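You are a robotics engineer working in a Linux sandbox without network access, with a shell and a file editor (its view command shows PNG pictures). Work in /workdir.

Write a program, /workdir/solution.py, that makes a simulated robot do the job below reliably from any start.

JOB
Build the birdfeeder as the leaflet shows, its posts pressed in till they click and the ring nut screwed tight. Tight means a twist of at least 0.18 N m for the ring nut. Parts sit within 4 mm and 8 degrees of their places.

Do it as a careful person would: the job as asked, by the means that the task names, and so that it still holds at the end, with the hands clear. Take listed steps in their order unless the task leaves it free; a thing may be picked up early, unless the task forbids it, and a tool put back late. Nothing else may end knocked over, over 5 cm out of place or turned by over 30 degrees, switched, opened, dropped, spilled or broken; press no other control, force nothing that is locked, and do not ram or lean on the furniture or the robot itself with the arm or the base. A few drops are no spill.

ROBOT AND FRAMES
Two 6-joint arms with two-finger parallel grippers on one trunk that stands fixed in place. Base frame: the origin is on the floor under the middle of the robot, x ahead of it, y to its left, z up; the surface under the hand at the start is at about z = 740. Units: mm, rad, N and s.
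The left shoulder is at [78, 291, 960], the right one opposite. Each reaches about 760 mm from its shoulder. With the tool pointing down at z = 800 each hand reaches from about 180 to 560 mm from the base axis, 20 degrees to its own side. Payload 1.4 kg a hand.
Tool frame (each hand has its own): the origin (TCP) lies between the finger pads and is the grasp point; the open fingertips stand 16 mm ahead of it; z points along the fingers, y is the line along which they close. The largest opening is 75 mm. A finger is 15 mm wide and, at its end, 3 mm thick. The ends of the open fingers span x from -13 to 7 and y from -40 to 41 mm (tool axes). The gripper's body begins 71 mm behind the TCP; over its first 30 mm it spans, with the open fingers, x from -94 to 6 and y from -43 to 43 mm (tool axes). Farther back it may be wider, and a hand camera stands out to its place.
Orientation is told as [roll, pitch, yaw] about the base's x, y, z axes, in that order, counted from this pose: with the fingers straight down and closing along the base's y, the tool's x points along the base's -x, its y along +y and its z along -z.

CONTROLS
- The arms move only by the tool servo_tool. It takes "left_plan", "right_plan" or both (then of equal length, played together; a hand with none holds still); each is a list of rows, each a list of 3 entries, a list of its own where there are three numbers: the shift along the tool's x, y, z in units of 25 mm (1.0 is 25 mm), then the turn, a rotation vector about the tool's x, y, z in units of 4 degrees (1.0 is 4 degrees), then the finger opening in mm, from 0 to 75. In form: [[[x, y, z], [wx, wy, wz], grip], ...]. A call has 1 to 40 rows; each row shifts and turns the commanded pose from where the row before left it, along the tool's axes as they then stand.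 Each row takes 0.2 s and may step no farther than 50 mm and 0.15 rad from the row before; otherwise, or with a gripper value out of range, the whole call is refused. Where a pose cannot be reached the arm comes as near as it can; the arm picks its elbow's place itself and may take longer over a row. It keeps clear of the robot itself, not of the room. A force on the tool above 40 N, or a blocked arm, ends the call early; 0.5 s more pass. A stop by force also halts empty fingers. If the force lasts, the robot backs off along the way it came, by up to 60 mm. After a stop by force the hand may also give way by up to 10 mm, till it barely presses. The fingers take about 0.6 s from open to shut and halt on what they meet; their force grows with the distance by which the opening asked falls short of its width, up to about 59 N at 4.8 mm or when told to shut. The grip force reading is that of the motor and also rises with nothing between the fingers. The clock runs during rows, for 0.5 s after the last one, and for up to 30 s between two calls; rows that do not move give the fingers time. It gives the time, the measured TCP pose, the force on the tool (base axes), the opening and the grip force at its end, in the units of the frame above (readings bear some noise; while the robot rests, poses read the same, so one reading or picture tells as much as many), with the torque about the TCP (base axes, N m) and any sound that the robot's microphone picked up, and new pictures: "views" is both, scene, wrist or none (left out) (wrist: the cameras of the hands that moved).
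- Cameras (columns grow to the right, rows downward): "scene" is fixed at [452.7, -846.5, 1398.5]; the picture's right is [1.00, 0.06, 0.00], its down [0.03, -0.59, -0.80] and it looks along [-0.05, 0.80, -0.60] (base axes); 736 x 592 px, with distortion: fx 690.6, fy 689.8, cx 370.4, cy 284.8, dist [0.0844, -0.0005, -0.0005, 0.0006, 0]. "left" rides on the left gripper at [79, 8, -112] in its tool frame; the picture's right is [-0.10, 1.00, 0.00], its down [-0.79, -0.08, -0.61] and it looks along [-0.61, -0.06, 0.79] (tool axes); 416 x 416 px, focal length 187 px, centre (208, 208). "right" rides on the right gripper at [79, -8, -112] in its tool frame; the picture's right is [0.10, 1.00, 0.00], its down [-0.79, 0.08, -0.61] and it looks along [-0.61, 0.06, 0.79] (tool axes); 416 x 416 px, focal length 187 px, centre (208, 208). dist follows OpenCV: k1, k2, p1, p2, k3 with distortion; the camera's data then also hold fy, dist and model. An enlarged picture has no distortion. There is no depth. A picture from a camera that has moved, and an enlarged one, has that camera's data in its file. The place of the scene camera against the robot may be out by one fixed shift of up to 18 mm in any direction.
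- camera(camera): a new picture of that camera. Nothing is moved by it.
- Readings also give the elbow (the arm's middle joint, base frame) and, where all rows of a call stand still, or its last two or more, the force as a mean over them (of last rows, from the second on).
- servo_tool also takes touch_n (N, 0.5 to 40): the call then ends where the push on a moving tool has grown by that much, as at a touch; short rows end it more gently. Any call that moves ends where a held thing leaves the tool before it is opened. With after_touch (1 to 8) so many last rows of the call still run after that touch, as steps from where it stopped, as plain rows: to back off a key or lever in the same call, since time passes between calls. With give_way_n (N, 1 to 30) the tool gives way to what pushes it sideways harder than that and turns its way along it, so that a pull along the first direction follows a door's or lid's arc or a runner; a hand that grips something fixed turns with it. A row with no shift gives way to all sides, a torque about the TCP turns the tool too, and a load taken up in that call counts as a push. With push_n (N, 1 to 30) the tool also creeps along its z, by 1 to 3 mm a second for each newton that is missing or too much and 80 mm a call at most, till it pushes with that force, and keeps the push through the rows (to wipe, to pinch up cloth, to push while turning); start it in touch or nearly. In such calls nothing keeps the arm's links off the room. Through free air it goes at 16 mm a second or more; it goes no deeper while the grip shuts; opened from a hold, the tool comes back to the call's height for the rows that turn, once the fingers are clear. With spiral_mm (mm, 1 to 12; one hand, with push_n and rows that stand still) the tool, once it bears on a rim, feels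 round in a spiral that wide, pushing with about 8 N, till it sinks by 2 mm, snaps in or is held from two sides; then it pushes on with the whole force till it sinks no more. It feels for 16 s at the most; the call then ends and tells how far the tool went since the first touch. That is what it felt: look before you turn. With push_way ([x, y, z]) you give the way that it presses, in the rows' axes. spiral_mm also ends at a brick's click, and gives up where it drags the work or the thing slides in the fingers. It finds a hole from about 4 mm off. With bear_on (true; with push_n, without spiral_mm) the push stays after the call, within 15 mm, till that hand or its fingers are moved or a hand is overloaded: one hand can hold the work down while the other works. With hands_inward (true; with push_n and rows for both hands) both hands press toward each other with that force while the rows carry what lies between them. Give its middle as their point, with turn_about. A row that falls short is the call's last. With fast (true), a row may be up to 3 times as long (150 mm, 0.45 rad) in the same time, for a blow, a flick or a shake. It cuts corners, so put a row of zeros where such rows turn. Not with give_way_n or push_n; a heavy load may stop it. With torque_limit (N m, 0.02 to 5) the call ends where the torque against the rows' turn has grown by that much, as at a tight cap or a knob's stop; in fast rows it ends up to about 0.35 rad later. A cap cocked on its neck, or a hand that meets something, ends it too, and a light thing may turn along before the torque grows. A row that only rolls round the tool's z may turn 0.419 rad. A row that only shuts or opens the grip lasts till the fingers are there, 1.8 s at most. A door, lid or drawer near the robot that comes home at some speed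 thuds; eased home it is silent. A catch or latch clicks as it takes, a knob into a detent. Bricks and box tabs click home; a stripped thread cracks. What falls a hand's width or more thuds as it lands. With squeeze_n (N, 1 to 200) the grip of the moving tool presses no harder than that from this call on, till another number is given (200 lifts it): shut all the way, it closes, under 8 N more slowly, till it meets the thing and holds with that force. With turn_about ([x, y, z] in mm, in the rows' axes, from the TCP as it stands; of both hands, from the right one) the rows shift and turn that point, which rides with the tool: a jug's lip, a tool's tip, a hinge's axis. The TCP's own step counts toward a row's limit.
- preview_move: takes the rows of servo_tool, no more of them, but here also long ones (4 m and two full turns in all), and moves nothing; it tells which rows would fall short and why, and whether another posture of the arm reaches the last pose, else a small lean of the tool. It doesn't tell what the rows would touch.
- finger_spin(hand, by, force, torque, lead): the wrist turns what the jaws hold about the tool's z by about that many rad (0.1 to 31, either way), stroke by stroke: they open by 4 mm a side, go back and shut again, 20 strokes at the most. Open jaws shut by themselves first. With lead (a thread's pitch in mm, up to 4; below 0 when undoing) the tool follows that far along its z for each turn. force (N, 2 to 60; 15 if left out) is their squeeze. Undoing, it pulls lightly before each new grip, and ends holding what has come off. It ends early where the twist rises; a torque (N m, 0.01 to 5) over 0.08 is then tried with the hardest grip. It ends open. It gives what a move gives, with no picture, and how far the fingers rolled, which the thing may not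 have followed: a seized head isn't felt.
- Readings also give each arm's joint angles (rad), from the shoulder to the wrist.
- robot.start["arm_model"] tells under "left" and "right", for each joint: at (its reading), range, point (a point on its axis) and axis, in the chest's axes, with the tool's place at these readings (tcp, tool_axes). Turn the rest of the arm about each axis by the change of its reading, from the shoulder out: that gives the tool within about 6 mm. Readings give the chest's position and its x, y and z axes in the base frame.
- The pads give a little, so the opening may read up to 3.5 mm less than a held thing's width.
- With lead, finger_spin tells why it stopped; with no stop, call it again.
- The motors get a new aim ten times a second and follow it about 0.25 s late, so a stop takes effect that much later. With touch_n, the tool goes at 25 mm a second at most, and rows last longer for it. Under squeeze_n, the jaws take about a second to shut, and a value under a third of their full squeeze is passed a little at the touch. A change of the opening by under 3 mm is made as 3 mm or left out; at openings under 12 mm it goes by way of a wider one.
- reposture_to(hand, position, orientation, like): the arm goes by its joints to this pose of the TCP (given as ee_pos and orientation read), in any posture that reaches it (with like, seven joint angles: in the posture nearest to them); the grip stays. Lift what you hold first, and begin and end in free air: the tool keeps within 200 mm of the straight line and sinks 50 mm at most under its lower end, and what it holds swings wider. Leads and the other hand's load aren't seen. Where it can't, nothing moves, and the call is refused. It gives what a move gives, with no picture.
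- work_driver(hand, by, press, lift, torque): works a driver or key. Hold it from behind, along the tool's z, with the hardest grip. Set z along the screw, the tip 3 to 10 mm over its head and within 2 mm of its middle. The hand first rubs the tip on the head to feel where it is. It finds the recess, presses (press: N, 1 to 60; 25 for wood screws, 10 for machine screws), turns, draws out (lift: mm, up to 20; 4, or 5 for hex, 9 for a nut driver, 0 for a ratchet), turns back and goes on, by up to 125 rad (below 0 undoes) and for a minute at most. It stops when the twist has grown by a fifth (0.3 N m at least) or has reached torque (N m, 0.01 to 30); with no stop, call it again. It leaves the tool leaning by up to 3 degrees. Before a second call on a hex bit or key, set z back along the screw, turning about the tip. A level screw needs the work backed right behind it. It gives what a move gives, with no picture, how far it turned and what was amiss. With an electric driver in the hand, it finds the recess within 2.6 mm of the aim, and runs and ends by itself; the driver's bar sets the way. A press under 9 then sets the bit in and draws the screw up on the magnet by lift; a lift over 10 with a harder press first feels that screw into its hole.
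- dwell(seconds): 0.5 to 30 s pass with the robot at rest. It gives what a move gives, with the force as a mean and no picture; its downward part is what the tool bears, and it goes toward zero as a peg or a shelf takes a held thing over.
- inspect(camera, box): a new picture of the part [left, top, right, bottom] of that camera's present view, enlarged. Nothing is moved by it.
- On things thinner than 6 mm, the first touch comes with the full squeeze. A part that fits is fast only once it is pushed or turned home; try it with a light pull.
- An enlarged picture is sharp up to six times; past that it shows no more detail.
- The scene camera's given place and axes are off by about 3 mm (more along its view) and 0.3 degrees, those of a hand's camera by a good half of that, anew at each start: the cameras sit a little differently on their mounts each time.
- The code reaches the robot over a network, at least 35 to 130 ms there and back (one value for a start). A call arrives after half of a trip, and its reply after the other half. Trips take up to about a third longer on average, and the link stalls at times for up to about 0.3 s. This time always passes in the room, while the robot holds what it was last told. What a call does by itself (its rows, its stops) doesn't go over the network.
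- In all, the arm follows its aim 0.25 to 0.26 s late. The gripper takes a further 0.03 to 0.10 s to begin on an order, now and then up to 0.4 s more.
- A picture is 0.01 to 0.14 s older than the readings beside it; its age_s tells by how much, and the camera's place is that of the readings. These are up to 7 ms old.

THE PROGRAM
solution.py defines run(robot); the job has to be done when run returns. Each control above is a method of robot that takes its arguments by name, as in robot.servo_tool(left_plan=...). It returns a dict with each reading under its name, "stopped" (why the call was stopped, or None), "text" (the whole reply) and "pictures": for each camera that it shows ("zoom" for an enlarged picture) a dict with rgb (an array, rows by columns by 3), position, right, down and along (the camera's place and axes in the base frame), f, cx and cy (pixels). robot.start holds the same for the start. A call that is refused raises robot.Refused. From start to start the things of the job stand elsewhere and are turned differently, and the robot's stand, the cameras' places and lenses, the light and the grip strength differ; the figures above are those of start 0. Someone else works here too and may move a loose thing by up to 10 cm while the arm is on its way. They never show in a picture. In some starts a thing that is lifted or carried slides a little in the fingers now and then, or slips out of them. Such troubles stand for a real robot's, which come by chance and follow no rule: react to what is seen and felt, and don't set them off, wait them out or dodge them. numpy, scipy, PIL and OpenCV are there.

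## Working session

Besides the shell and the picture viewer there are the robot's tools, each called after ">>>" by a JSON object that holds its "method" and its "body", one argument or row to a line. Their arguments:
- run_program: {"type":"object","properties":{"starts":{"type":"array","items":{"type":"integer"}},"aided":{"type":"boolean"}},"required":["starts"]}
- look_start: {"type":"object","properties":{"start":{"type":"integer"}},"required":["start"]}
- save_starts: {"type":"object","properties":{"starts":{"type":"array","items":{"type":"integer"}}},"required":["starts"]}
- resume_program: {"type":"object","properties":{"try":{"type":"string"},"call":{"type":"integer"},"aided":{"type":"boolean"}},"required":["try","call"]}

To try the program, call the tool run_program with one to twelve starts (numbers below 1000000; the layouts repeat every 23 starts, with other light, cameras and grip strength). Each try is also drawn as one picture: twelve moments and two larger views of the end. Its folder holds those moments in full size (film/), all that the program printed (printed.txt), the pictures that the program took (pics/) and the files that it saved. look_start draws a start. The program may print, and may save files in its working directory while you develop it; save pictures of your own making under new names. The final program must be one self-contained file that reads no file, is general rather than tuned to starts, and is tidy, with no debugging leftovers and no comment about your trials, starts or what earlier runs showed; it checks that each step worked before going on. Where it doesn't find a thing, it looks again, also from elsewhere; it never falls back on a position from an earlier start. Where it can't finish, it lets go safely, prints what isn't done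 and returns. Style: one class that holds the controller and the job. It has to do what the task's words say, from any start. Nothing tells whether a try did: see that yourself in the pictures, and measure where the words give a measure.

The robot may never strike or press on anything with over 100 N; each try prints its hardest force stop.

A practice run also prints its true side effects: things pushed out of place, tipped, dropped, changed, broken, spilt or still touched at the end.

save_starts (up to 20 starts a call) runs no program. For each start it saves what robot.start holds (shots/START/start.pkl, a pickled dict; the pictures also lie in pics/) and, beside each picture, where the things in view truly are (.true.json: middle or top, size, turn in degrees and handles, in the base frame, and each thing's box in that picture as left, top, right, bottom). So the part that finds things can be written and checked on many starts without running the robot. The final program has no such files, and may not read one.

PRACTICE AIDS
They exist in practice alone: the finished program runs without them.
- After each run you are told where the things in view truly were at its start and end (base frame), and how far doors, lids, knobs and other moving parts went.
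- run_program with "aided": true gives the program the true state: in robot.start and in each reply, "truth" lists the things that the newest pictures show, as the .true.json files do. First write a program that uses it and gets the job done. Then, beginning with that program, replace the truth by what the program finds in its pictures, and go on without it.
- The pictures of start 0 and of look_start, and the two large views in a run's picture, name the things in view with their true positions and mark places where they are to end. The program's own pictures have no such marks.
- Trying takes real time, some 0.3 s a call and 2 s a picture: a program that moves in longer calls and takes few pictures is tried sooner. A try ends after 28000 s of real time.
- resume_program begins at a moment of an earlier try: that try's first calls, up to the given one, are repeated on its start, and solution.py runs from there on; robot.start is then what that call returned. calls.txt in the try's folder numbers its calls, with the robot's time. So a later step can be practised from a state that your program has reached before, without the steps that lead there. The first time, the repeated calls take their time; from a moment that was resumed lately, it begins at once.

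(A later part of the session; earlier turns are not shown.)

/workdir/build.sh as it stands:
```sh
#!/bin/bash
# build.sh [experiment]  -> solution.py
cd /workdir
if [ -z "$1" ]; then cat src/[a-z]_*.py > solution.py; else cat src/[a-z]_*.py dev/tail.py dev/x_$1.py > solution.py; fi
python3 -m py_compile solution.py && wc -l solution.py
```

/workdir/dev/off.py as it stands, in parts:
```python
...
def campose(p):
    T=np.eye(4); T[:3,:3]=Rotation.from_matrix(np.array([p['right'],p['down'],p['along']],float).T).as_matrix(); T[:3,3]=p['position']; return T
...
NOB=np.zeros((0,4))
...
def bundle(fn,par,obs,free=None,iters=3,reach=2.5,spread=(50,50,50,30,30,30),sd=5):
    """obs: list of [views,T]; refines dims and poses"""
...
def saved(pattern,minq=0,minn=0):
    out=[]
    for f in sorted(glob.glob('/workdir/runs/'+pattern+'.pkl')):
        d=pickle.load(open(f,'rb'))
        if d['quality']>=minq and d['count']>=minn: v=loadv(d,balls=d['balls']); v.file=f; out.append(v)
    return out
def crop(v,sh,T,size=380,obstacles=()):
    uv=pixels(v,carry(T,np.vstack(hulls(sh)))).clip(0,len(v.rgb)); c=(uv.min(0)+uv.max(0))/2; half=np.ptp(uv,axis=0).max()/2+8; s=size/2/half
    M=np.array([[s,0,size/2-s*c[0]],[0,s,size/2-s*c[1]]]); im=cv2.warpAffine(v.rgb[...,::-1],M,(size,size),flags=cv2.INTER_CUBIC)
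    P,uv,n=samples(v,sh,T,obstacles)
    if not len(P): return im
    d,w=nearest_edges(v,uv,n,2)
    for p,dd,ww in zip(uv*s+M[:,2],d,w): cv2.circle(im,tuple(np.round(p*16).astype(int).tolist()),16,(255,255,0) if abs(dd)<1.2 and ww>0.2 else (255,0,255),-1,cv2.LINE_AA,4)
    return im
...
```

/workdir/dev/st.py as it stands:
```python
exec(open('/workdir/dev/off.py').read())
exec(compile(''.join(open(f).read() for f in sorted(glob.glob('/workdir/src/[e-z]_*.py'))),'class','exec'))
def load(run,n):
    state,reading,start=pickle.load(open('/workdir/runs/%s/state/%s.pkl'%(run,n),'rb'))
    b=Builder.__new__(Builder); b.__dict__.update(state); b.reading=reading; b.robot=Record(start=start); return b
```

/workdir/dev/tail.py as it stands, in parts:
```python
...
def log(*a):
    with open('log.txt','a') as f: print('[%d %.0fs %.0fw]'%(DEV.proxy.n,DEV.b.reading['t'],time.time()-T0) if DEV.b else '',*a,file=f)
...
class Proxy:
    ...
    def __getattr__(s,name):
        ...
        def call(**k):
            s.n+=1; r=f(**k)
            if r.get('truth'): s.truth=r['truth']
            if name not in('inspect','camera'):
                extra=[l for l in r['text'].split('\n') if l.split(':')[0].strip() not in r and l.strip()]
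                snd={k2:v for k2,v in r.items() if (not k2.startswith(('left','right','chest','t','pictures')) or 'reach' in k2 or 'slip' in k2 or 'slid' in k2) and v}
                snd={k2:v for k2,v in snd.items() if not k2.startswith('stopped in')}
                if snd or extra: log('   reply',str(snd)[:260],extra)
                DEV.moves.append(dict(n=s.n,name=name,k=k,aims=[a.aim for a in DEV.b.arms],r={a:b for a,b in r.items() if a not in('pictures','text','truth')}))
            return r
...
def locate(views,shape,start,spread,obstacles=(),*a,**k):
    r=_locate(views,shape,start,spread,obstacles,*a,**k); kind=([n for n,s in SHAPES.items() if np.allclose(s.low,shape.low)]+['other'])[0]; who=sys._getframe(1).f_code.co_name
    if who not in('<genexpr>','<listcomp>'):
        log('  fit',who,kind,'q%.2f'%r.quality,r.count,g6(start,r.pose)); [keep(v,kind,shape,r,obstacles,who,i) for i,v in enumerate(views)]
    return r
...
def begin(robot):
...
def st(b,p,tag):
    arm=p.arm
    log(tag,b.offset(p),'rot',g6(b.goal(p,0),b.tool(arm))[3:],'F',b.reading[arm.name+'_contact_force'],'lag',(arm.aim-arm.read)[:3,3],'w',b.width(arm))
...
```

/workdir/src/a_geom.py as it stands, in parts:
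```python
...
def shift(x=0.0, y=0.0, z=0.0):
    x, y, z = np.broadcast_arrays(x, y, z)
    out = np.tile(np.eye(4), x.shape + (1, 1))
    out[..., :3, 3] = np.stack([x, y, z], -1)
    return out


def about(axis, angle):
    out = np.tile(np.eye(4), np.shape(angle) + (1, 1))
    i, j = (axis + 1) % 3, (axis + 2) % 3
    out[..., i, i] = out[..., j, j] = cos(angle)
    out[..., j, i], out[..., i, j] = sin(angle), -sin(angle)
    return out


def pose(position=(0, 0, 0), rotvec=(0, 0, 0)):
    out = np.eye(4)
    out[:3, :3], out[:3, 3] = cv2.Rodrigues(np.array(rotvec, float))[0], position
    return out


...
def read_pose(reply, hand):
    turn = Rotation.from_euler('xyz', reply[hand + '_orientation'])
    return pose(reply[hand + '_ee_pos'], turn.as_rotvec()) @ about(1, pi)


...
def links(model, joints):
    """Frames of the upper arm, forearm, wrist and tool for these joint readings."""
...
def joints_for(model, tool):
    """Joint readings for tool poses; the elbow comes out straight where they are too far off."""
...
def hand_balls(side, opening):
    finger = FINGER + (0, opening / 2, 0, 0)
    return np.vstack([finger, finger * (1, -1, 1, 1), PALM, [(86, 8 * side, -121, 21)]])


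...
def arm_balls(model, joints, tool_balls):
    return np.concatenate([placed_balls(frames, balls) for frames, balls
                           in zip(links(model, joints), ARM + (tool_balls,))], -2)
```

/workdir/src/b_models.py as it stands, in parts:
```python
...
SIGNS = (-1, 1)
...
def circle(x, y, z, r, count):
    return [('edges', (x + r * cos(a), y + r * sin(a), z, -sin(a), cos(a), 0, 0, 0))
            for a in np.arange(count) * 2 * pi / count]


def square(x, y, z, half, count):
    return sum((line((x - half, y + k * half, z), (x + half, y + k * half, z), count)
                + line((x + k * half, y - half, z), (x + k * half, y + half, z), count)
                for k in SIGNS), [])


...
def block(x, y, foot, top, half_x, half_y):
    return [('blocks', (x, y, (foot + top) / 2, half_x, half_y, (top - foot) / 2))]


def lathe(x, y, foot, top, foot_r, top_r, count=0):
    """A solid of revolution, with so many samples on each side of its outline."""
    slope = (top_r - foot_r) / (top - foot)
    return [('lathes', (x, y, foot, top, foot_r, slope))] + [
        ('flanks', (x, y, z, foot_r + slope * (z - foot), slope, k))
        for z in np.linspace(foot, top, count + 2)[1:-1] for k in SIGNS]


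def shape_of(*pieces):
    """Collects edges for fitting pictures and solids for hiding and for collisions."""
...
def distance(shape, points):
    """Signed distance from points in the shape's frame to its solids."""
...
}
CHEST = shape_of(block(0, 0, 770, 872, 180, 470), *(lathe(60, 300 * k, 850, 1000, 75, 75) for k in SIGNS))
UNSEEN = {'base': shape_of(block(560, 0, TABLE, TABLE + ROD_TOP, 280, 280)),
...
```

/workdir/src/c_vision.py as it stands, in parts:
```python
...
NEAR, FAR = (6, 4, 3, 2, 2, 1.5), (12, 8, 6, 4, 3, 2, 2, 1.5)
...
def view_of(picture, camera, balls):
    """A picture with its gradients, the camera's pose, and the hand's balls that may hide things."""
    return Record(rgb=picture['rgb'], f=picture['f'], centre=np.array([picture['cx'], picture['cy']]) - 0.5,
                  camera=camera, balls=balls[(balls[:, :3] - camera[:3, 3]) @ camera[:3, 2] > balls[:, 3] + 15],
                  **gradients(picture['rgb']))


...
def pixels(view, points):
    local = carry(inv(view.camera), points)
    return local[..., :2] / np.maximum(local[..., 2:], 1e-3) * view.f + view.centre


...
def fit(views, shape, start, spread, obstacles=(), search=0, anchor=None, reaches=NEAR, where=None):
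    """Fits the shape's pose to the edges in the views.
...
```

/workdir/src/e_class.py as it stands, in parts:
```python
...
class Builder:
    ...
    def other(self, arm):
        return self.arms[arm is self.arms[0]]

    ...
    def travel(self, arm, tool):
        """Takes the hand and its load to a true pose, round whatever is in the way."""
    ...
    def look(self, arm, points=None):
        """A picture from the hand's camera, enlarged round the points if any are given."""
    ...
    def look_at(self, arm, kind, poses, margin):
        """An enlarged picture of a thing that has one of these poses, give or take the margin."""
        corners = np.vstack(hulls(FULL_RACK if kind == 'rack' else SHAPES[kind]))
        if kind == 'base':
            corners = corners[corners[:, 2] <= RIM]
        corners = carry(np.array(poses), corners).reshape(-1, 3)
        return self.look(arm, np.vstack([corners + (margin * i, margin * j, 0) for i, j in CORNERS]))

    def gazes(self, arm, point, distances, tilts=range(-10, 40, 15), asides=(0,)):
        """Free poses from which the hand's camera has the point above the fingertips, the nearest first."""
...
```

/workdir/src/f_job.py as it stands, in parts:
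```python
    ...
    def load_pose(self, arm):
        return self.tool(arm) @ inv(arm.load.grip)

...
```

```bash
cd /workdir && grep -n "hardest" runs/*/log.txt | cut -c1-160 | awk -F: '!s[$1]++'; cut -c1-400 runs/034_start0/log.txt | head -24; grep -n "^6[34][0-9]" runs/034_start0/calls.txt | cut -c1-150 | head -16
```

```text
runs/018_start0/log.txt:22:[134 225s 198w]    reply {'stopped': 'stopped in row 3 (left hand): the force on the tool passed its limit at 43 N (the readings are 
runs/034_start0/log.txt:12:[646 940s 44w]    reply {'hardest press of base, trunk or arm so far': '75 N', 'stops so far': 1} []
[630 908s 0w] resumed 032_start0 630 908.3 [array([0.1, 0. , 0. ]), array([0.2, 0.1, 0.1])]
[630 908s 0w] plan  
[630 908s 0w]   plan right v6.4 [ 647.63 -362.64] 67/35/-14 -> [  -0. -107.] 89/35/0 rel 0.0 grip [15.98  0.   45.05]
[630 908s 0w] take 
[633 917s 6w]   fit measure perch q0.90 82 [ 9.07  0.36  0.66  1.81 -1.11  1.2 ]
[640 924s 12w]   held 11.0 [ 1.27  0.    0.49 -0.   -0.   -0.  ]
[640 924s 12w] line_up 
[642 931s 19w]   fit fit_feeder base q0.83 301 [ 0.24  1.85 -0.02  0.16  0.28  0.19]
[642 931s 20w] watch  
[644 938s 29w]   fit fit_feeder base q0.40 156 [ 7.93 -5.52  0.79 -0.21 -0.26 -1.16]
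[645 938s 31w]    reply {'stopped': "stopped in row 4 (left hand): the arm was blocked (forearm on the robot's body); the commanded pose is now the measured one", 'left hand out of reach, approached as far as the arm can': "row 3 (row 3: the arm would meet the robot's body; short by  []
[646 940s 44w]    reply {'hardest press of base, trunk or arm so far': '75 N', 'stops so far': 1} []
[647 950s 45w]   fit fit_feeder base q0.79 585 [ 8.51 -3.45  1.07 -0.2  -0.39 -0.88]
[647 950s 46w]   eye [-78.18 269.23 158.73] -76/49/0
[647 950s 46w] measure_load 
[648 950s 47w]   fit fit_feeder base q0.85 150 [ 0.36 -0.39  0.85 -0.02 -0.1   0.01]
[649 950s 48w]   fit fit_feeder base q0.88 189 [-0.18  0.44  0.44  0.02 -0.01  0.02]
[649 950s 48w]   fit measure_load perch q0.92 140 [ 0.49 -0.55 -4.97 -0.12  1.36 -0.06]
[649 950s 48w]   seen True [ 4.31 -3.74 39.81] rot [-1.82  0.3   0.28] F [-0.8, -0.3, -0.2] lag [ 3.33 -0.2  -1.69] w 11.0
[650 950s 49w]    reply {'hardest press of base, trunk or arm so far': '75 N', 'stops so far': 1} []
[650 952s 49w]     step<line_up [ 0.66 -0.09 25.63] rot [-0.1  -0.11 -0.04] F [-0.1, 0.2, 2.2] lag [ 3.4   0.26 -2.68] w 11.0
[650 952s 49w] measure_load 
[651 952s 50w]   fit fit_feeder base q0.88 137 [ 1.43 -1.9  -0.53 -0.   -0.03 -0.21]
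[652 952s 50w]   fit fit_feeder base q0.87 166 [ 0.06  0.11  0.13  0.03 -0.03 -0.02]
630:630 908.4 s inspect
631:631 912.4 s servo_tool
632:632 916.7 s servo_tool
633:633 916.8 s inspect
634:634 918.2 s servo_tool
635:635 919.1 s servo_tool
636:636 919.9 s servo_tool
637:637 920.9 s servo_tool
638:638 922.0 s servo_tool
639:639 923.4 s servo_tool
640:640 924.4 s servo_tool
641:641 931.0 s servo_tool
642:642 931.1 s inspect
643:643 938.2 s servo_tool
644:644 938.4 s inspect
645:645 940.5 s servo_tool
```

View /workdir/runs/034_start0/film.png

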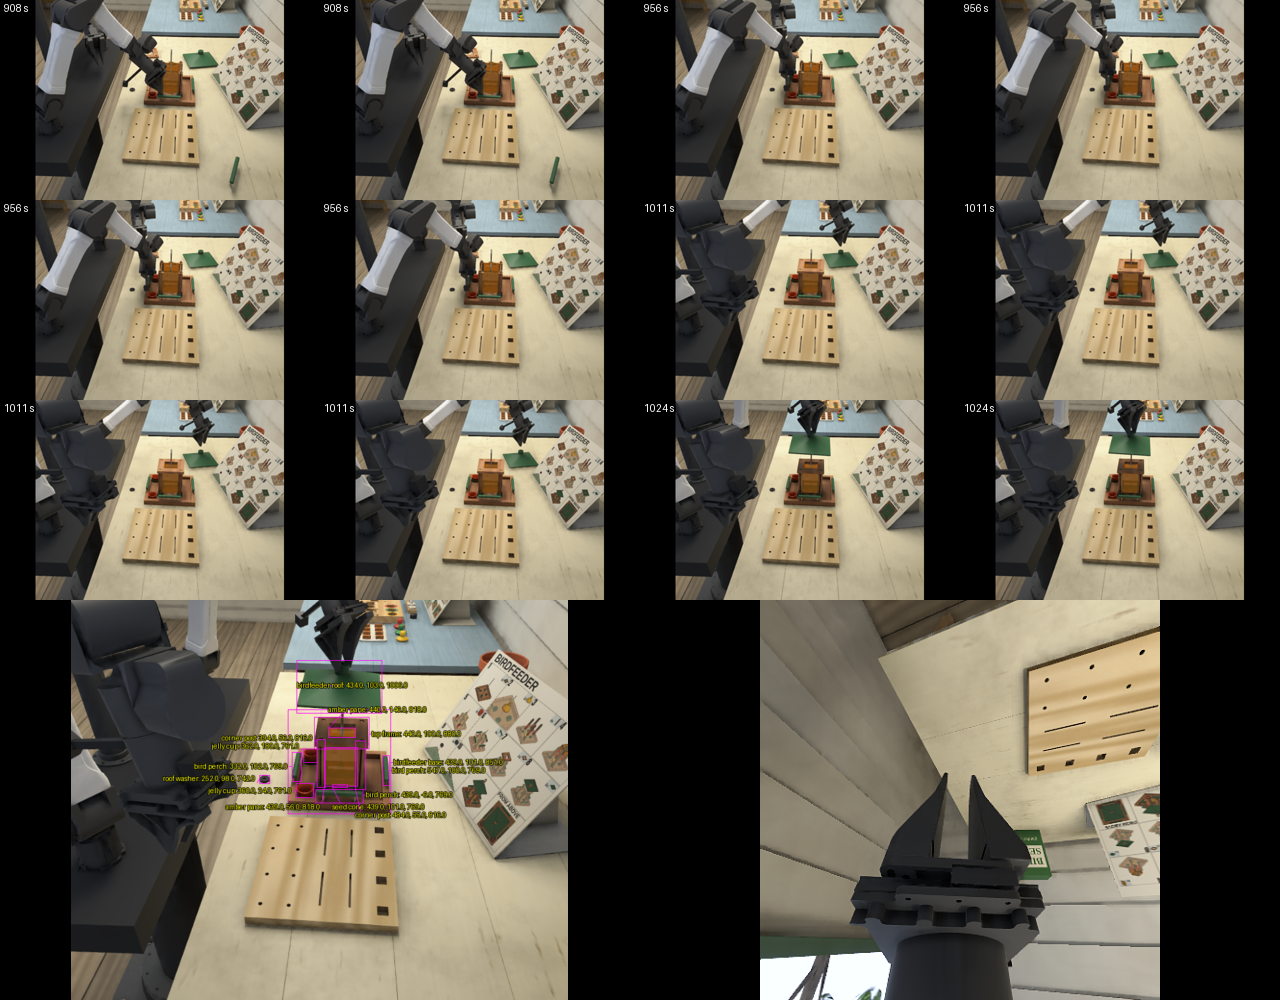

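```bash
cd /workdir && grep "^\[645" runs/034_start0/log.txt | cut -c1-900; cat dev/x_body.py; python3 - <<'E'
exec(open('/workdir/dev/st.py').read())
M=pickle.load(open('runs/034_start0/moves.pkl','rb')); b=load('034_start0',661); arm=b.arms[0]
for m in M:
    if m['n'] in(643,645,646):
        r=m['r']; T=read_pose(r,'left'); q=joints_for(arm.plain,T); print(m['n'],r['left_ee_pos'],r['left_joint angles'],q,r['left_elbow'],len(m['k']['left_plan']),r['left_contact_force'])
        B=arm_balls(arm.model,q,hand_balls(1,11)); d=distance(CHEST,B[:,:3])-B[:,3]; print('  ',d.argmin(),d.min(),B[d.argmin()],[f[:3,3] for f in links(arm.model,q)])
        if m['n']==645:
            A=m['aims'][0]
            for row in m['k']['left_plan'][:8]:
                A=A@pose(np.array(row[0])*25,radians(4)*np.array(row[1])); q=joints_for(arm.plain,A); B=arm_balls(arm.model,q,hand_balls(1,11)); d=distance(CHEST,B[:,:3])-B[:,3]; print('     ',A[:3,3],q,d.argmin(),d.min().round())
E
```

```text
[645 938s 31w]    reply {'stopped': "stopped in row 4 (left hand): the arm was blocked (forearm on the robot's body); the commanded pose is now the measured one", 'left hand out of reach, approached as far as the arm can': "row 3 (row 3: the arm would meet the robot's body; short by  []
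def run(robot):
    b=Builder(robot); R=np.random.default_rng(1); out=[]
    for arm in b.arms: b.things=[]; UNSEEN.clear(); b.park(arm)
    for arm in b.arms:
        b.travel(arm,shift(400,200*arm.side,950)@pointing(0,0.2))
        n=0
        while n<330:
            p=np.array([R.uniform(170,380),R.uniform(-250,560)*arm.side,R.uniform(745,980)])
            az=np.arctan2(p[1]-300*arm.side,p[0]-60)
            T=shift(*p)@pointing(az+R.uniform(-1.4,1.4),R.uniform(-0.45,1.5))
            q=joints_for(arm.plain,T)
            if leeway(q)<0.1: continue
            B=arm_balls(arm.plain,q[None],hand_balls(arm.side,30)); c=clearance(B,[(CHEST,np.eye(4))],200)[0]
            B=B[0]; c=(distance(CHEST,B[:,:3])-B[:,3]).min()
            if not -10<c<60 or (B[:,2]-B[:,3]).min()<730: continue
            step=inv(arm.aim)@T; n+=1
            try: r=robot.preview_move(**{arm.name+'_plan':[[list(step[:3,3]/25),list(turn_of(step)/radians(4)),30.0]]})['text']
            except robot.Refused as e: r='REF '+str(e)
            out.append((arm.side,T,c,r))
        b.park(arm)
    pickle.dump(out,open('body.pkl','wb'))
643 [142.0, 92.1, 918.6] [1.648, -0.082, 0.0, 2.264, 1.155, 2.428, 1.791] [ 1.65 -0.08  2.26  1.15  2.43  1.79] [60.0, 301.8, 1223.0] 19 [1.8, 0.3, -0.3]
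   20 27.127145230560927 [138.82  91.35 900.63   1.5 ] [array([ 50.43, 282.25, 958.36]), array([  46.87,  301.31, 1221.64]), array([  30.71,   67.61, 1128.1 ]), array([131.68,  83.97, 914.19])]
645 [131.1, 65.8, 918.8] [1.684, -0.005, 0.0, 2.185, 1.133, 2.426, 1.752] [ 1.68 -0.    2.19  1.13  2.43  1.75] [58.1, 282.0, 1224.0] 8 [7.8, 5.2, 1.6]
   65 26.815192335920074 [127.89  50.84 900.32   1.5 ] [array([ 49.69, 282.32, 958.34]), array([  44.48,  280.54, 1222.29]), array([  19.61,   47.74, 1128.42]), array([120.41,  57.79, 913.93])]
      [138.26  80.25 919.54] [ 1.66 -0.05  2.23  1.14  2.43  1.77] 20 28.0
      [131.4   58.28 922.2 ] [1.68 0.   2.16 1.12 2.43 1.73] 20 30.0
      [120.46  28.08 924.92] [1.71 0.08 2.07 1.1  2.43 1.67] 20 33.0
      [107.95  -1.5  926.51] [1.74 0.15 1.98 1.07 2.43 1.62] 20 34.0
      [ 93.92 -30.28 926.97] [1.77 0.23 1.88 1.04 2.44 1.56] 20 34.0
      [ 83.75 -48.92 926.66] [1.79 0.28 1.82 1.02 2.44 1.52] 20 33.0
      [ 78.43 -58.07 926.32] [1.8  0.3  1.79 1.02 2.44 1.5 ] 20 33.0
      [ 78.43 -58.07 926.32] [1.8  0.3  1.79 1.02 2.44 1.5 ] 20 33.0
646 [281.0, 240.1, 886.5] [-0.162, -0.127, 0.0, 2.424, 0.822, 0.731, -1.435] [-0.16 -0.13  2.43  0.82  0.73 -1.43] [46.2, 298.0, 1222.0] 25 [-0.8, -1.3, 1.8]
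   151 64.01471753641441 [258.7  387.68 904.15  21.  ] [array([ 71.7 , 305.41, 958.85]), array([  35.14,  299.39, 1220.23]), array([ 257.04,  335.66, 1105.91]), array([286.35, 242.27, 890.26])]
```

```bash
cd /workdir && python3 - <<'E'
exec(open('/workdir/dev/off.py').read())
ims=[]
for k in (26,27,33,6,8,1):
    s=pickle.load(open(f'/workdir/shots/{k}/start.pkl','rb')); p=s['pictures']['scene']
    v=Record(camera=campose(p),f=p['f'],centre=np.array([p['cx'],p['cy']])); im=p['rgb'][...,::-1].copy()
    for z in range(900,1700,100):
        P=pixels(v,np.array([(x,y,z) for x,y in ((-50,-50),(50,-50),(50,50),(-50,50))],float)); cv2.polylines(im,[np.int32(P)],True,(0,255,255),1)
    ims.append(cv2.resize(im,None,fx=0.7,fy=0.7,interpolation=cv2.INTER_AREA))
cv2.imwrite('pics/a.png',np.vstack([np.hstack(ims[:3]),np.hstack(ims[3:])]))
E
```

```text
(no output)
```

View /workdir/pics/a.png

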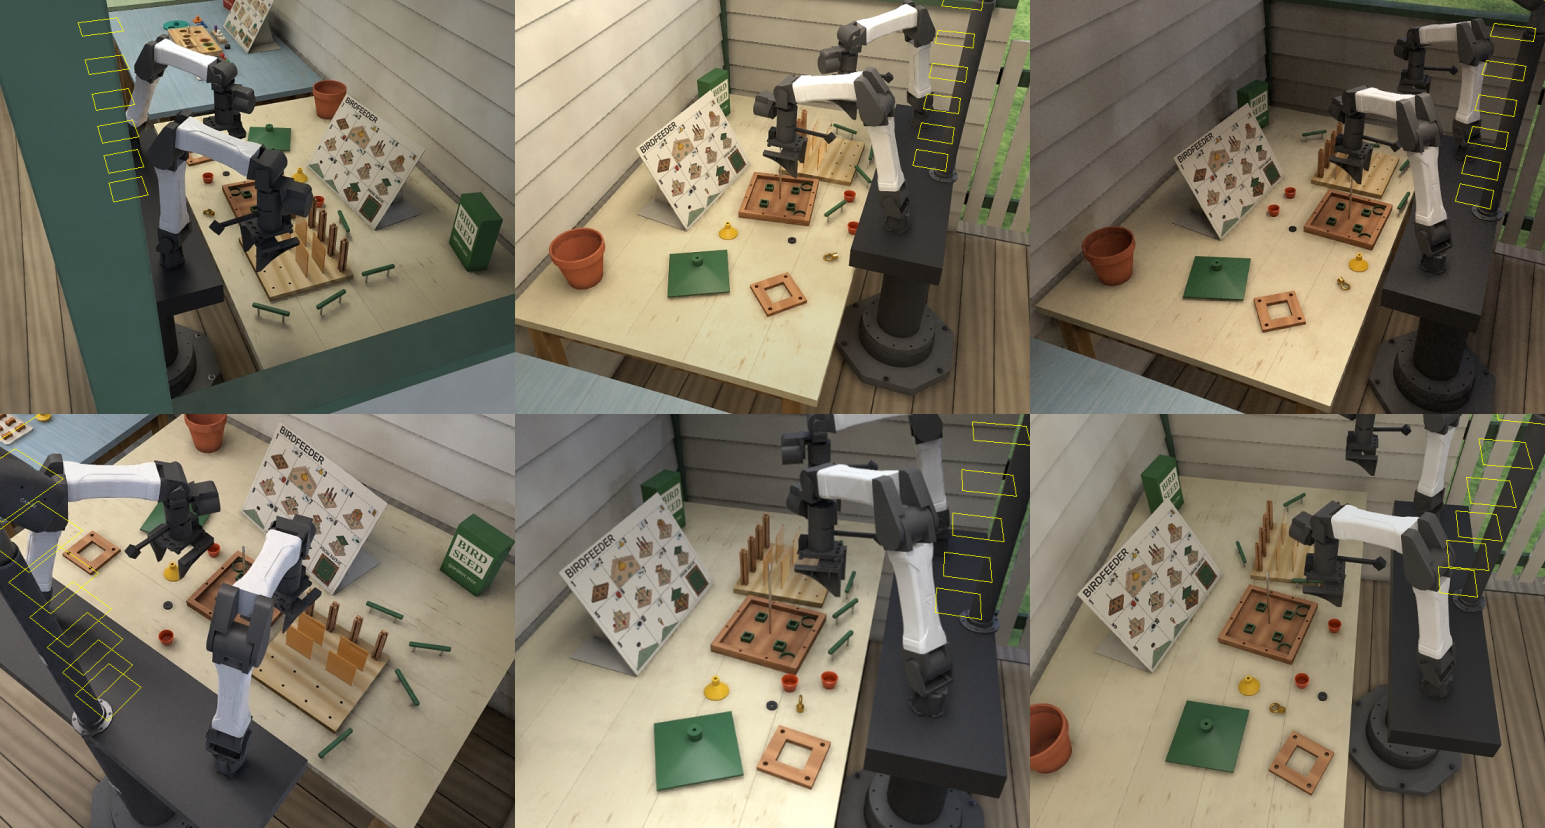

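```bash
cd /workdir && python3 - <<'E'
s=open('src/b_models.py').read()
s=s.replace("CHEST = shape_of(block(0, 0, 770, 872, 180, 470), *(lathe(60, 300 * k, 850, 1000, 75, 75) for k in SIGNS))",
"""CHEST = shape_of(block(0, 0, 770, 872, 180, 470), block(-60, 0, 870, 1900, 110, 90), block(0, 0, 1400, 1900, 200, 200),
                 *(lathe(60, 300 * k, 850, 1000, 75, 75) for k in SIGNS))""")
open('src/b_models.py','w').write(s)
s=open('dev/tail.py').read()
s=s.replace("not k2.startswith('stopped in')","not k2.startswith(('stopped in','hardest','stops so'))")
open('dev/tail.py','w').write(s)
E
cat > dev/x_under.py <<'E'
def run(robot):
    b,resumed=begin(robot); p=b.p; eye=b.other(p.arm)
    c=b.load_pose(p.arm)[:3,3]
    g=b.gazes(eye,c,(260,310,370),range(70,125,8),(-0.6,0,0.6))
    balls=b.balls(p.arm); z=(g@eye.mount)[:,2,3]; log(len(g),np.sort(z)[:5])
    b.travel(eye,g[z.argmin()])
    v=b.look_at(eye,'roof',[b.load_pose(p.arm)],10); cv2.imwrite('a.png',v.rgb[...,::-1])
    v=b.look(eye,[c+(20,20,20),c-(20,20,40)]); cv2.imwrite('b.png',v.rgb[...,::-1])
    v=b.look(p.arm); cv2.imwrite('c.png',v.rgb[...,::-1])
E
./build.sh under
```

```text
1605 solution.py
```

>>> {"method": "resume_program", "body": {
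  "try": "034_start0",
  "call": 702
}}

```text
start 0: the program ran to its end; ended at 1030 s after 4 calls; force stops 0; side effects: birds roof is still touched; picture: runs/035_start0/film.png
truly, at the start (base frame, mm): birdfeeder base middle [435.0, 100.0, 851.0], turned -90.0 degrees; seed cone middle [310.0, 356.0, 761.0], turned 91.0 degrees; amber pane middle [468.0, -137.0, 798.0], turned -91.0 degrees; bird perch middle [251.0, -178.0, 761.0], turned -146.0 degrees; amber pane middle [467.0, -261.0, 798.0], turned -91.0 degrees; bird perch middle [589.0, 35.0, 761.0], turned -104.0 degrees; amber pane middle [416.0, -137.0, 798.0], turned -91.0 degrees; bird perch middle [252.0, 0.0, 761.0], turned -43.0 degrees; amber pane middle [415.0, -261.0, 798.0], turned -91.0 degrees; bird perch middle [654.0, -365.0, 761.0], turned -112.0 degrees; jelly cup middle [609.0, 178.0, 753.0], turned 144.0 degrees; jelly cup middle [259.0, 202.0, 753.0], turned -123.0 degrees; top frame middle [291.0, 491.0, 746.0], turned -169.0 degrees; birdfeeder roof middle [606.0, 424.0, 773.0], turned -77.0 degrees; roof washer middle [252.0, 98.0, 742.0], turned 177.0 degrees; corner post middle [526.0, -95.0, 812.0], turned -91.0 degrees
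truly, at the end (base frame, mm): birdfeeder base middle [439.0, 101.0, 851.0], turned -91.0 degrees; amber pane middle [440.0, 146.0, 818.0], turned 0.0 degrees; amber pane middle [439.0, 56.0, 818.0], turned 179.0 degrees; jelly cup middle [362.0, 180.0, 761.0], turned 102.0 degrees; top frame middle [440.0, 100.0, 880.0], turned -91.0 degrees; birdfeeder roof middle [434.0, 103.0, 1006.0], turned -91.0 degrees; corner post middle [485.0, 145.0, 816.0], turned 179.0 degrees; corner post middle [484.0, 55.0, 816.0], turned -1.0 degrees; parts holder middle [420.0, -199.0, 749.0], turned -91.0 degrees; leaflet middle [796.0, 79.0, 873.0], turned -77.0 degrees
```

```bash
cd /workdir && cat runs/035_start0/log.txt | cut -c1-200; python3 -c "
import cv2,numpy as np
cv2.imwrite('pics/a.png',np.hstack([cv2.resize(cv2.imread('runs/035_start0/%s.png'%n),(520,520),interpolation=cv2.INTER_CUBIC) for n in 'abc']))"; grep -h -o '"name": "[a-z ]*"' shots/*/pics/*.true.json | sort | uniq -c
```

```text
[702 1024s 119w] resumed 034_start0 702 1024.1 [array([-0.1, -0.1,  0.1]), array([ 0.1, -0.1,  0. ])]
[702 1024s 119w] 110 [878.04 878.04 893.85 893.85 893.85]
    384 "name": "amber pane"
    384 "name": "bird perch"
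     96 "name": "birdfeeder base"
     96 "name": "birdfeeder roof"
     99 "name": "corner post"
    189 "name": "jelly cup"
     96 "name": "roof washer"
     96 "name": "seed cone"
     96 "name": "top frame"
```

View /workdir/pics/a.png

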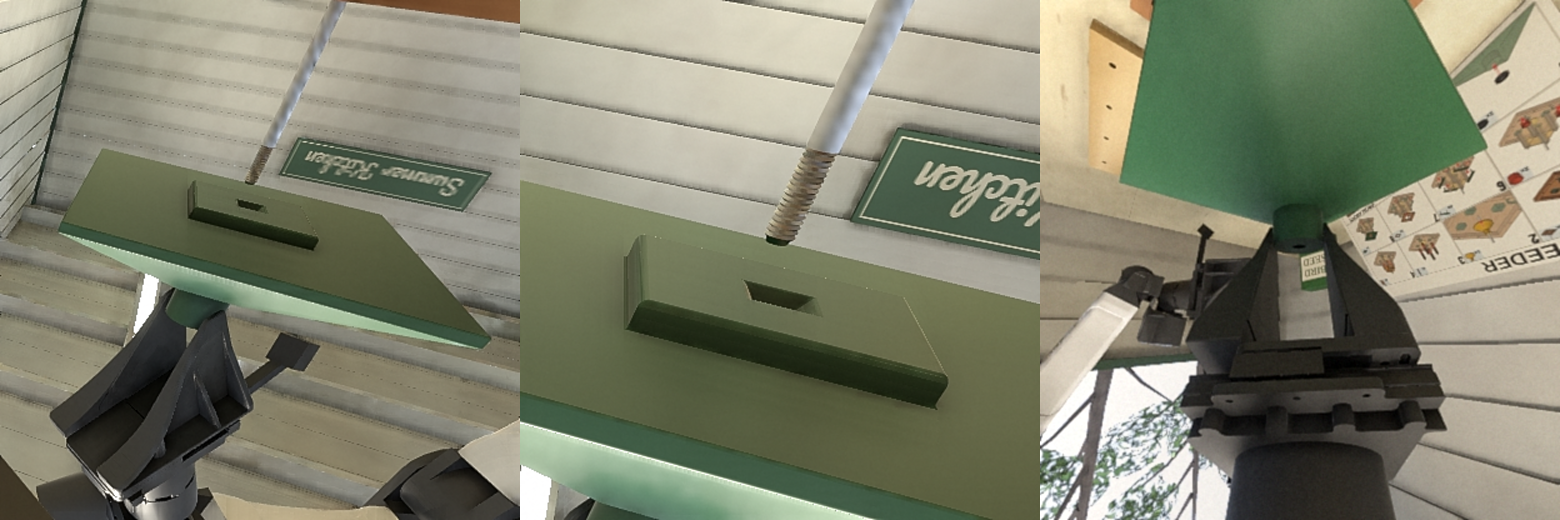

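```bash
cd /workdir && ls runs/035_start0/pics; cat runs/035_start0/pics/*zoom.json | head -c 600; echo; cat >> dev/off.py <<'E'
def pic(f):
    d=json.load(open(f[:-4]+'.json')); d['rgb']=cv2.imread(f)[...,::-1].copy(); return view_of(d,campose(d),NOB)
E
```

```text
766_zoom.json
766_zoom.png
768_zoom.json
768_zoom.png
769_zoom.json
769_zoom.png
770_left.json
770_left.png
{"position": [354.3, 202.6, 1089.8], "right": [0.7629, 0.6463, 0.0188], "down": [0.2185, -0.2852, 0.9332], "along": [0.6085, -0.7078, -0.3588], "f": 267.5, "cx": 208.6, "cy": 296.9, "age_s": 0.128}{"position": [491.7, -246.1, 878.5], "right": [-0.9114, 0.4091, -0.0432], "down": [-0.3009, -0.5915, 0.748], "along": [0.2804, 0.6948, 0.6622], "f": 455.7, "cx": -89.7, "cy": 342.3, "age_s": 0.121}{"position": [491.7, -246.1, 878.5], "right": [-0.9114, 0.4091, -0.0432], "down": [-0.3009, -0.5915, 0.7481], "along": [0.2804, 0.6948, 0.6622], "f": 1125.0, "cx": -508.4, "cy": 676.5, "age_s": 0.105}
```

```bash
cd /workdir && python3 - <<'E'
exec(open('/workdir/dev/off.py').read())
def roof(half=85, brim=6, eaves=11, knob=14.5, neck=46, top=66, plug=28, hole=6.5):
    steps = [(z, half + (knob - half) * (z - eaves) / (neck - eaves)) for z in (eaves, 20, 33)]
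    return shape_of(square(0, 0, brim, half, 30), square(0, 0, eaves, half, 30),square(0,0,0,plug,12),square(0,0,brim-0.2,plug,12),square(0,0,0,hole,4),block(0,0,0,brim,plug,plug),
                    *(block(0, 0, brim, z, a, a) for z, a in steps), lathe(0, 0, eaves, neck, half, knob),
                    lathe(0, 0, neck, top, knob, knob, 8), circle(0, 0, top, knob, 30),
                    circle(0, 0, top, 3.5, 16), circle(0, 0, neck, knob, 12))
v=pic('runs/035_start0/pics/768_zoom.png'); v2=pic('runs/035_start0/pics/769_zoom.png')
T=shift(434,103,973)@about(2,radians(-91))
r=locate([v],roof(),T,(20,20,20,5,5,5),(),np.zeros(3),25); print(r.quality,r.pose)
o=[[[v,v2],r.pose]]
for x in saved('0[23]*/v/*_measure_roof_0',0.5)+saved('0[12]*/v/*_id_roof_0',0.6)[:5]:
    o.append([[x],fit([x],roof(),x.pose,(8,8,8,3,3,8),search=6,reaches=FAR).pose])
par=bundle(roof,dict(half=85, brim=6, eaves=11, knob=14.5, neck=46, top=66, plug=28, hole=6.5),o,['half','brim','eaves','knob','neck','top','plug','hole'],reach=4,iters=5)
par=bundle(roof,par,o,reach=2.5,iters=3)
sh=roof(**par); print([x[1][2,3].round(1) for x in o])
ims=[crop(vv,sh,x[1],500) for x in o[:5] for vv in x[0]]
cv2.imwrite('pics/a.png',np.vstack([np.hstack(ims[:3]),np.hstack(ims[3:6])]))
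E
```

```text
0.4666666666666667 [[ -0.01   1.    -0.   438.37]
 [ -1.    -0.01  -0.01  99.3 ]
 [ -0.01   0.     1.   978.26]
 [  0.     0.     0.     1.  ]]
rms 0.33 in 0.78 half=84.87(0.66) brim=5.73(0.06) eaves=10.85(0.10) knob=14.74(0.12) neck=45.86(0.37) top=66.09(0.52) plug=28.58(0.23) hole=6.19(0.06)
rms 0.22 in 0.79 half=84.90(0.68) brim=5.61(0.07) eaves=10.74(0.10) knob=14.84(0.12) neck=45.84(0.38) top=65.96(0.53) plug=28.61(0.23) hole=6.24(0.07)
[np.float64(978.4), np.float64(741.7), np.float64(740.9), np.float64(740.2), np.float64(741.0), np.float64(740.2), np.float64(741.1)]
```

View /workdir/pics/a.png

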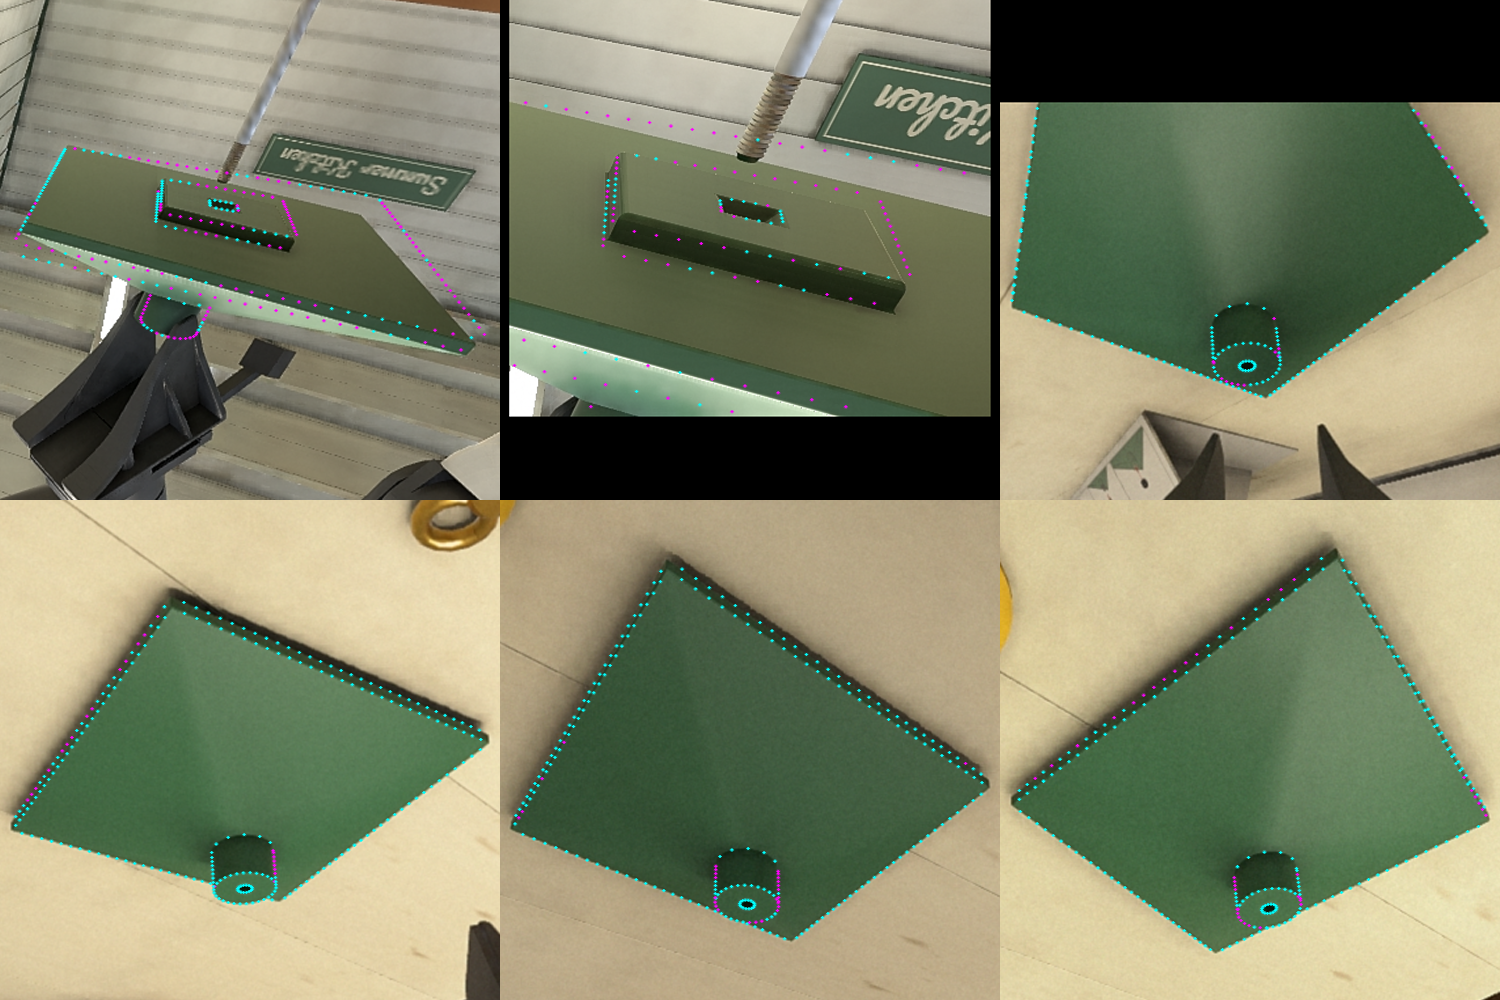

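```bash
cd /workdir && python3 - <<'E'
exec(open('/workdir/dev/off.py').read())
def roof(half=85, brim=6, eaves=11, knob=15, neck=46, top=66, plug=29, hole=6.5,ch=1):
    steps = [(z, half + (knob - half) * (z - eaves) / (neck - eaves)) for z in (eaves, 20, 33)]
    return shape_of(square(0, 0, brim, half, 30), square(0, 0, eaves, half, 30),square(0,0,0,plug-ch,12),square(0,0,brim-0.2,plug,12),square(0,0,0,hole,4),block(0,0,0,brim,plug-ch,plug-ch),
                    *(block(0, 0, brim, z, a, a) for z, a in steps), lathe(0, 0, eaves, neck, half, knob),
                    lathe(0, 0, neck, top, knob, knob, 8), circle(0, 0, top, knob, 30),
                    circle(0, 0, top, 3.5, 16), circle(0, 0, neck, knob, 12))
v=pic('runs/035_start0/pics/768_zoom.png'); v2=pic('runs/035_start0/pics/769_zoom.png')
R=[]
for a in (-6,-3,0,3,6):
  for c in (-6,-3,0,3,6):
    T=shift(436,103,974)@about(0,radians(a))@about(1,radians(c))@about(2,radians(-91))
    R.append(fit([v],roof(),T,(20,20,20,5,5,5),(),20,np.zeros(3),FAR))
r=max(R,key=lambda r:r.quality); print(r.quality,r.pose)
o=[[[v,v2],r.pose]]
for x in saved('0[23]*/v/*_measure_roof_0',0.5)+saved('0[12]*/v/*_id_roof_0',0.6)[:5]:
    o.append([[x],fit([x],roof(),x.pose,(8,8,8,3,3,8),search=6,reaches=FAR).pose])
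par=bundle(roof,dict(half=85, brim=6, eaves=11, knob=15, neck=46, top=66, plug=29, hole=6.5,ch=1),o,['brim','eaves','knob','neck','top','plug','hole','ch'],reach=4,iters=5)
par=bundle(roof,par,o,['brim','eaves','knob','neck','top','plug','hole','ch'],reach=2.5,iters=3)
sh=roof(**par); print([x[1][2,3].round(1) for x in o],o[0][1])
ims=[crop(vv,sh,x[1],500) for x in o[:5] for vv in x[0]]
cv2.imwrite('pics/a.png',np.hstack(ims[:2]))
E
```

```text
0.8671586715867159 [[ -0.02   1.     0.07 437.2 ]
 [ -1.    -0.02  -0.06 107.18]
 [ -0.06  -0.07   1.   980.79]
 [  0.     0.     0.     1.  ]]
rms 0.27 in 0.88 brim=5.99(0.02) eaves=11.03(0.03) knob=14.82(0.03) neck=46.16(0.07) top=66.35(0.05) plug=29.79(0.04) hole=6.89(0.06) ch=2.02(0.05)
rms 0.19 in 0.88 brim=5.99(0.02) eaves=11.04(0.03) knob=14.90(0.03) neck=46.20(0.08) top=66.32(0.05) plug=29.67(0.04) hole=7.05(0.06) ch=1.84(0.06)
[np.float64(980.9), np.float64(741.3), np.float64(740.3), np.float64(739.6), np.float64(740.4), np.float64(739.7), np.float64(740.6)] [[ -0.02   1.     0.07 437.15]
 [ -1.    -0.02  -0.06 107.5 ]
 [ -0.05  -0.07   1.   980.87]
 [  0.     0.     0.     1.  ]]
```

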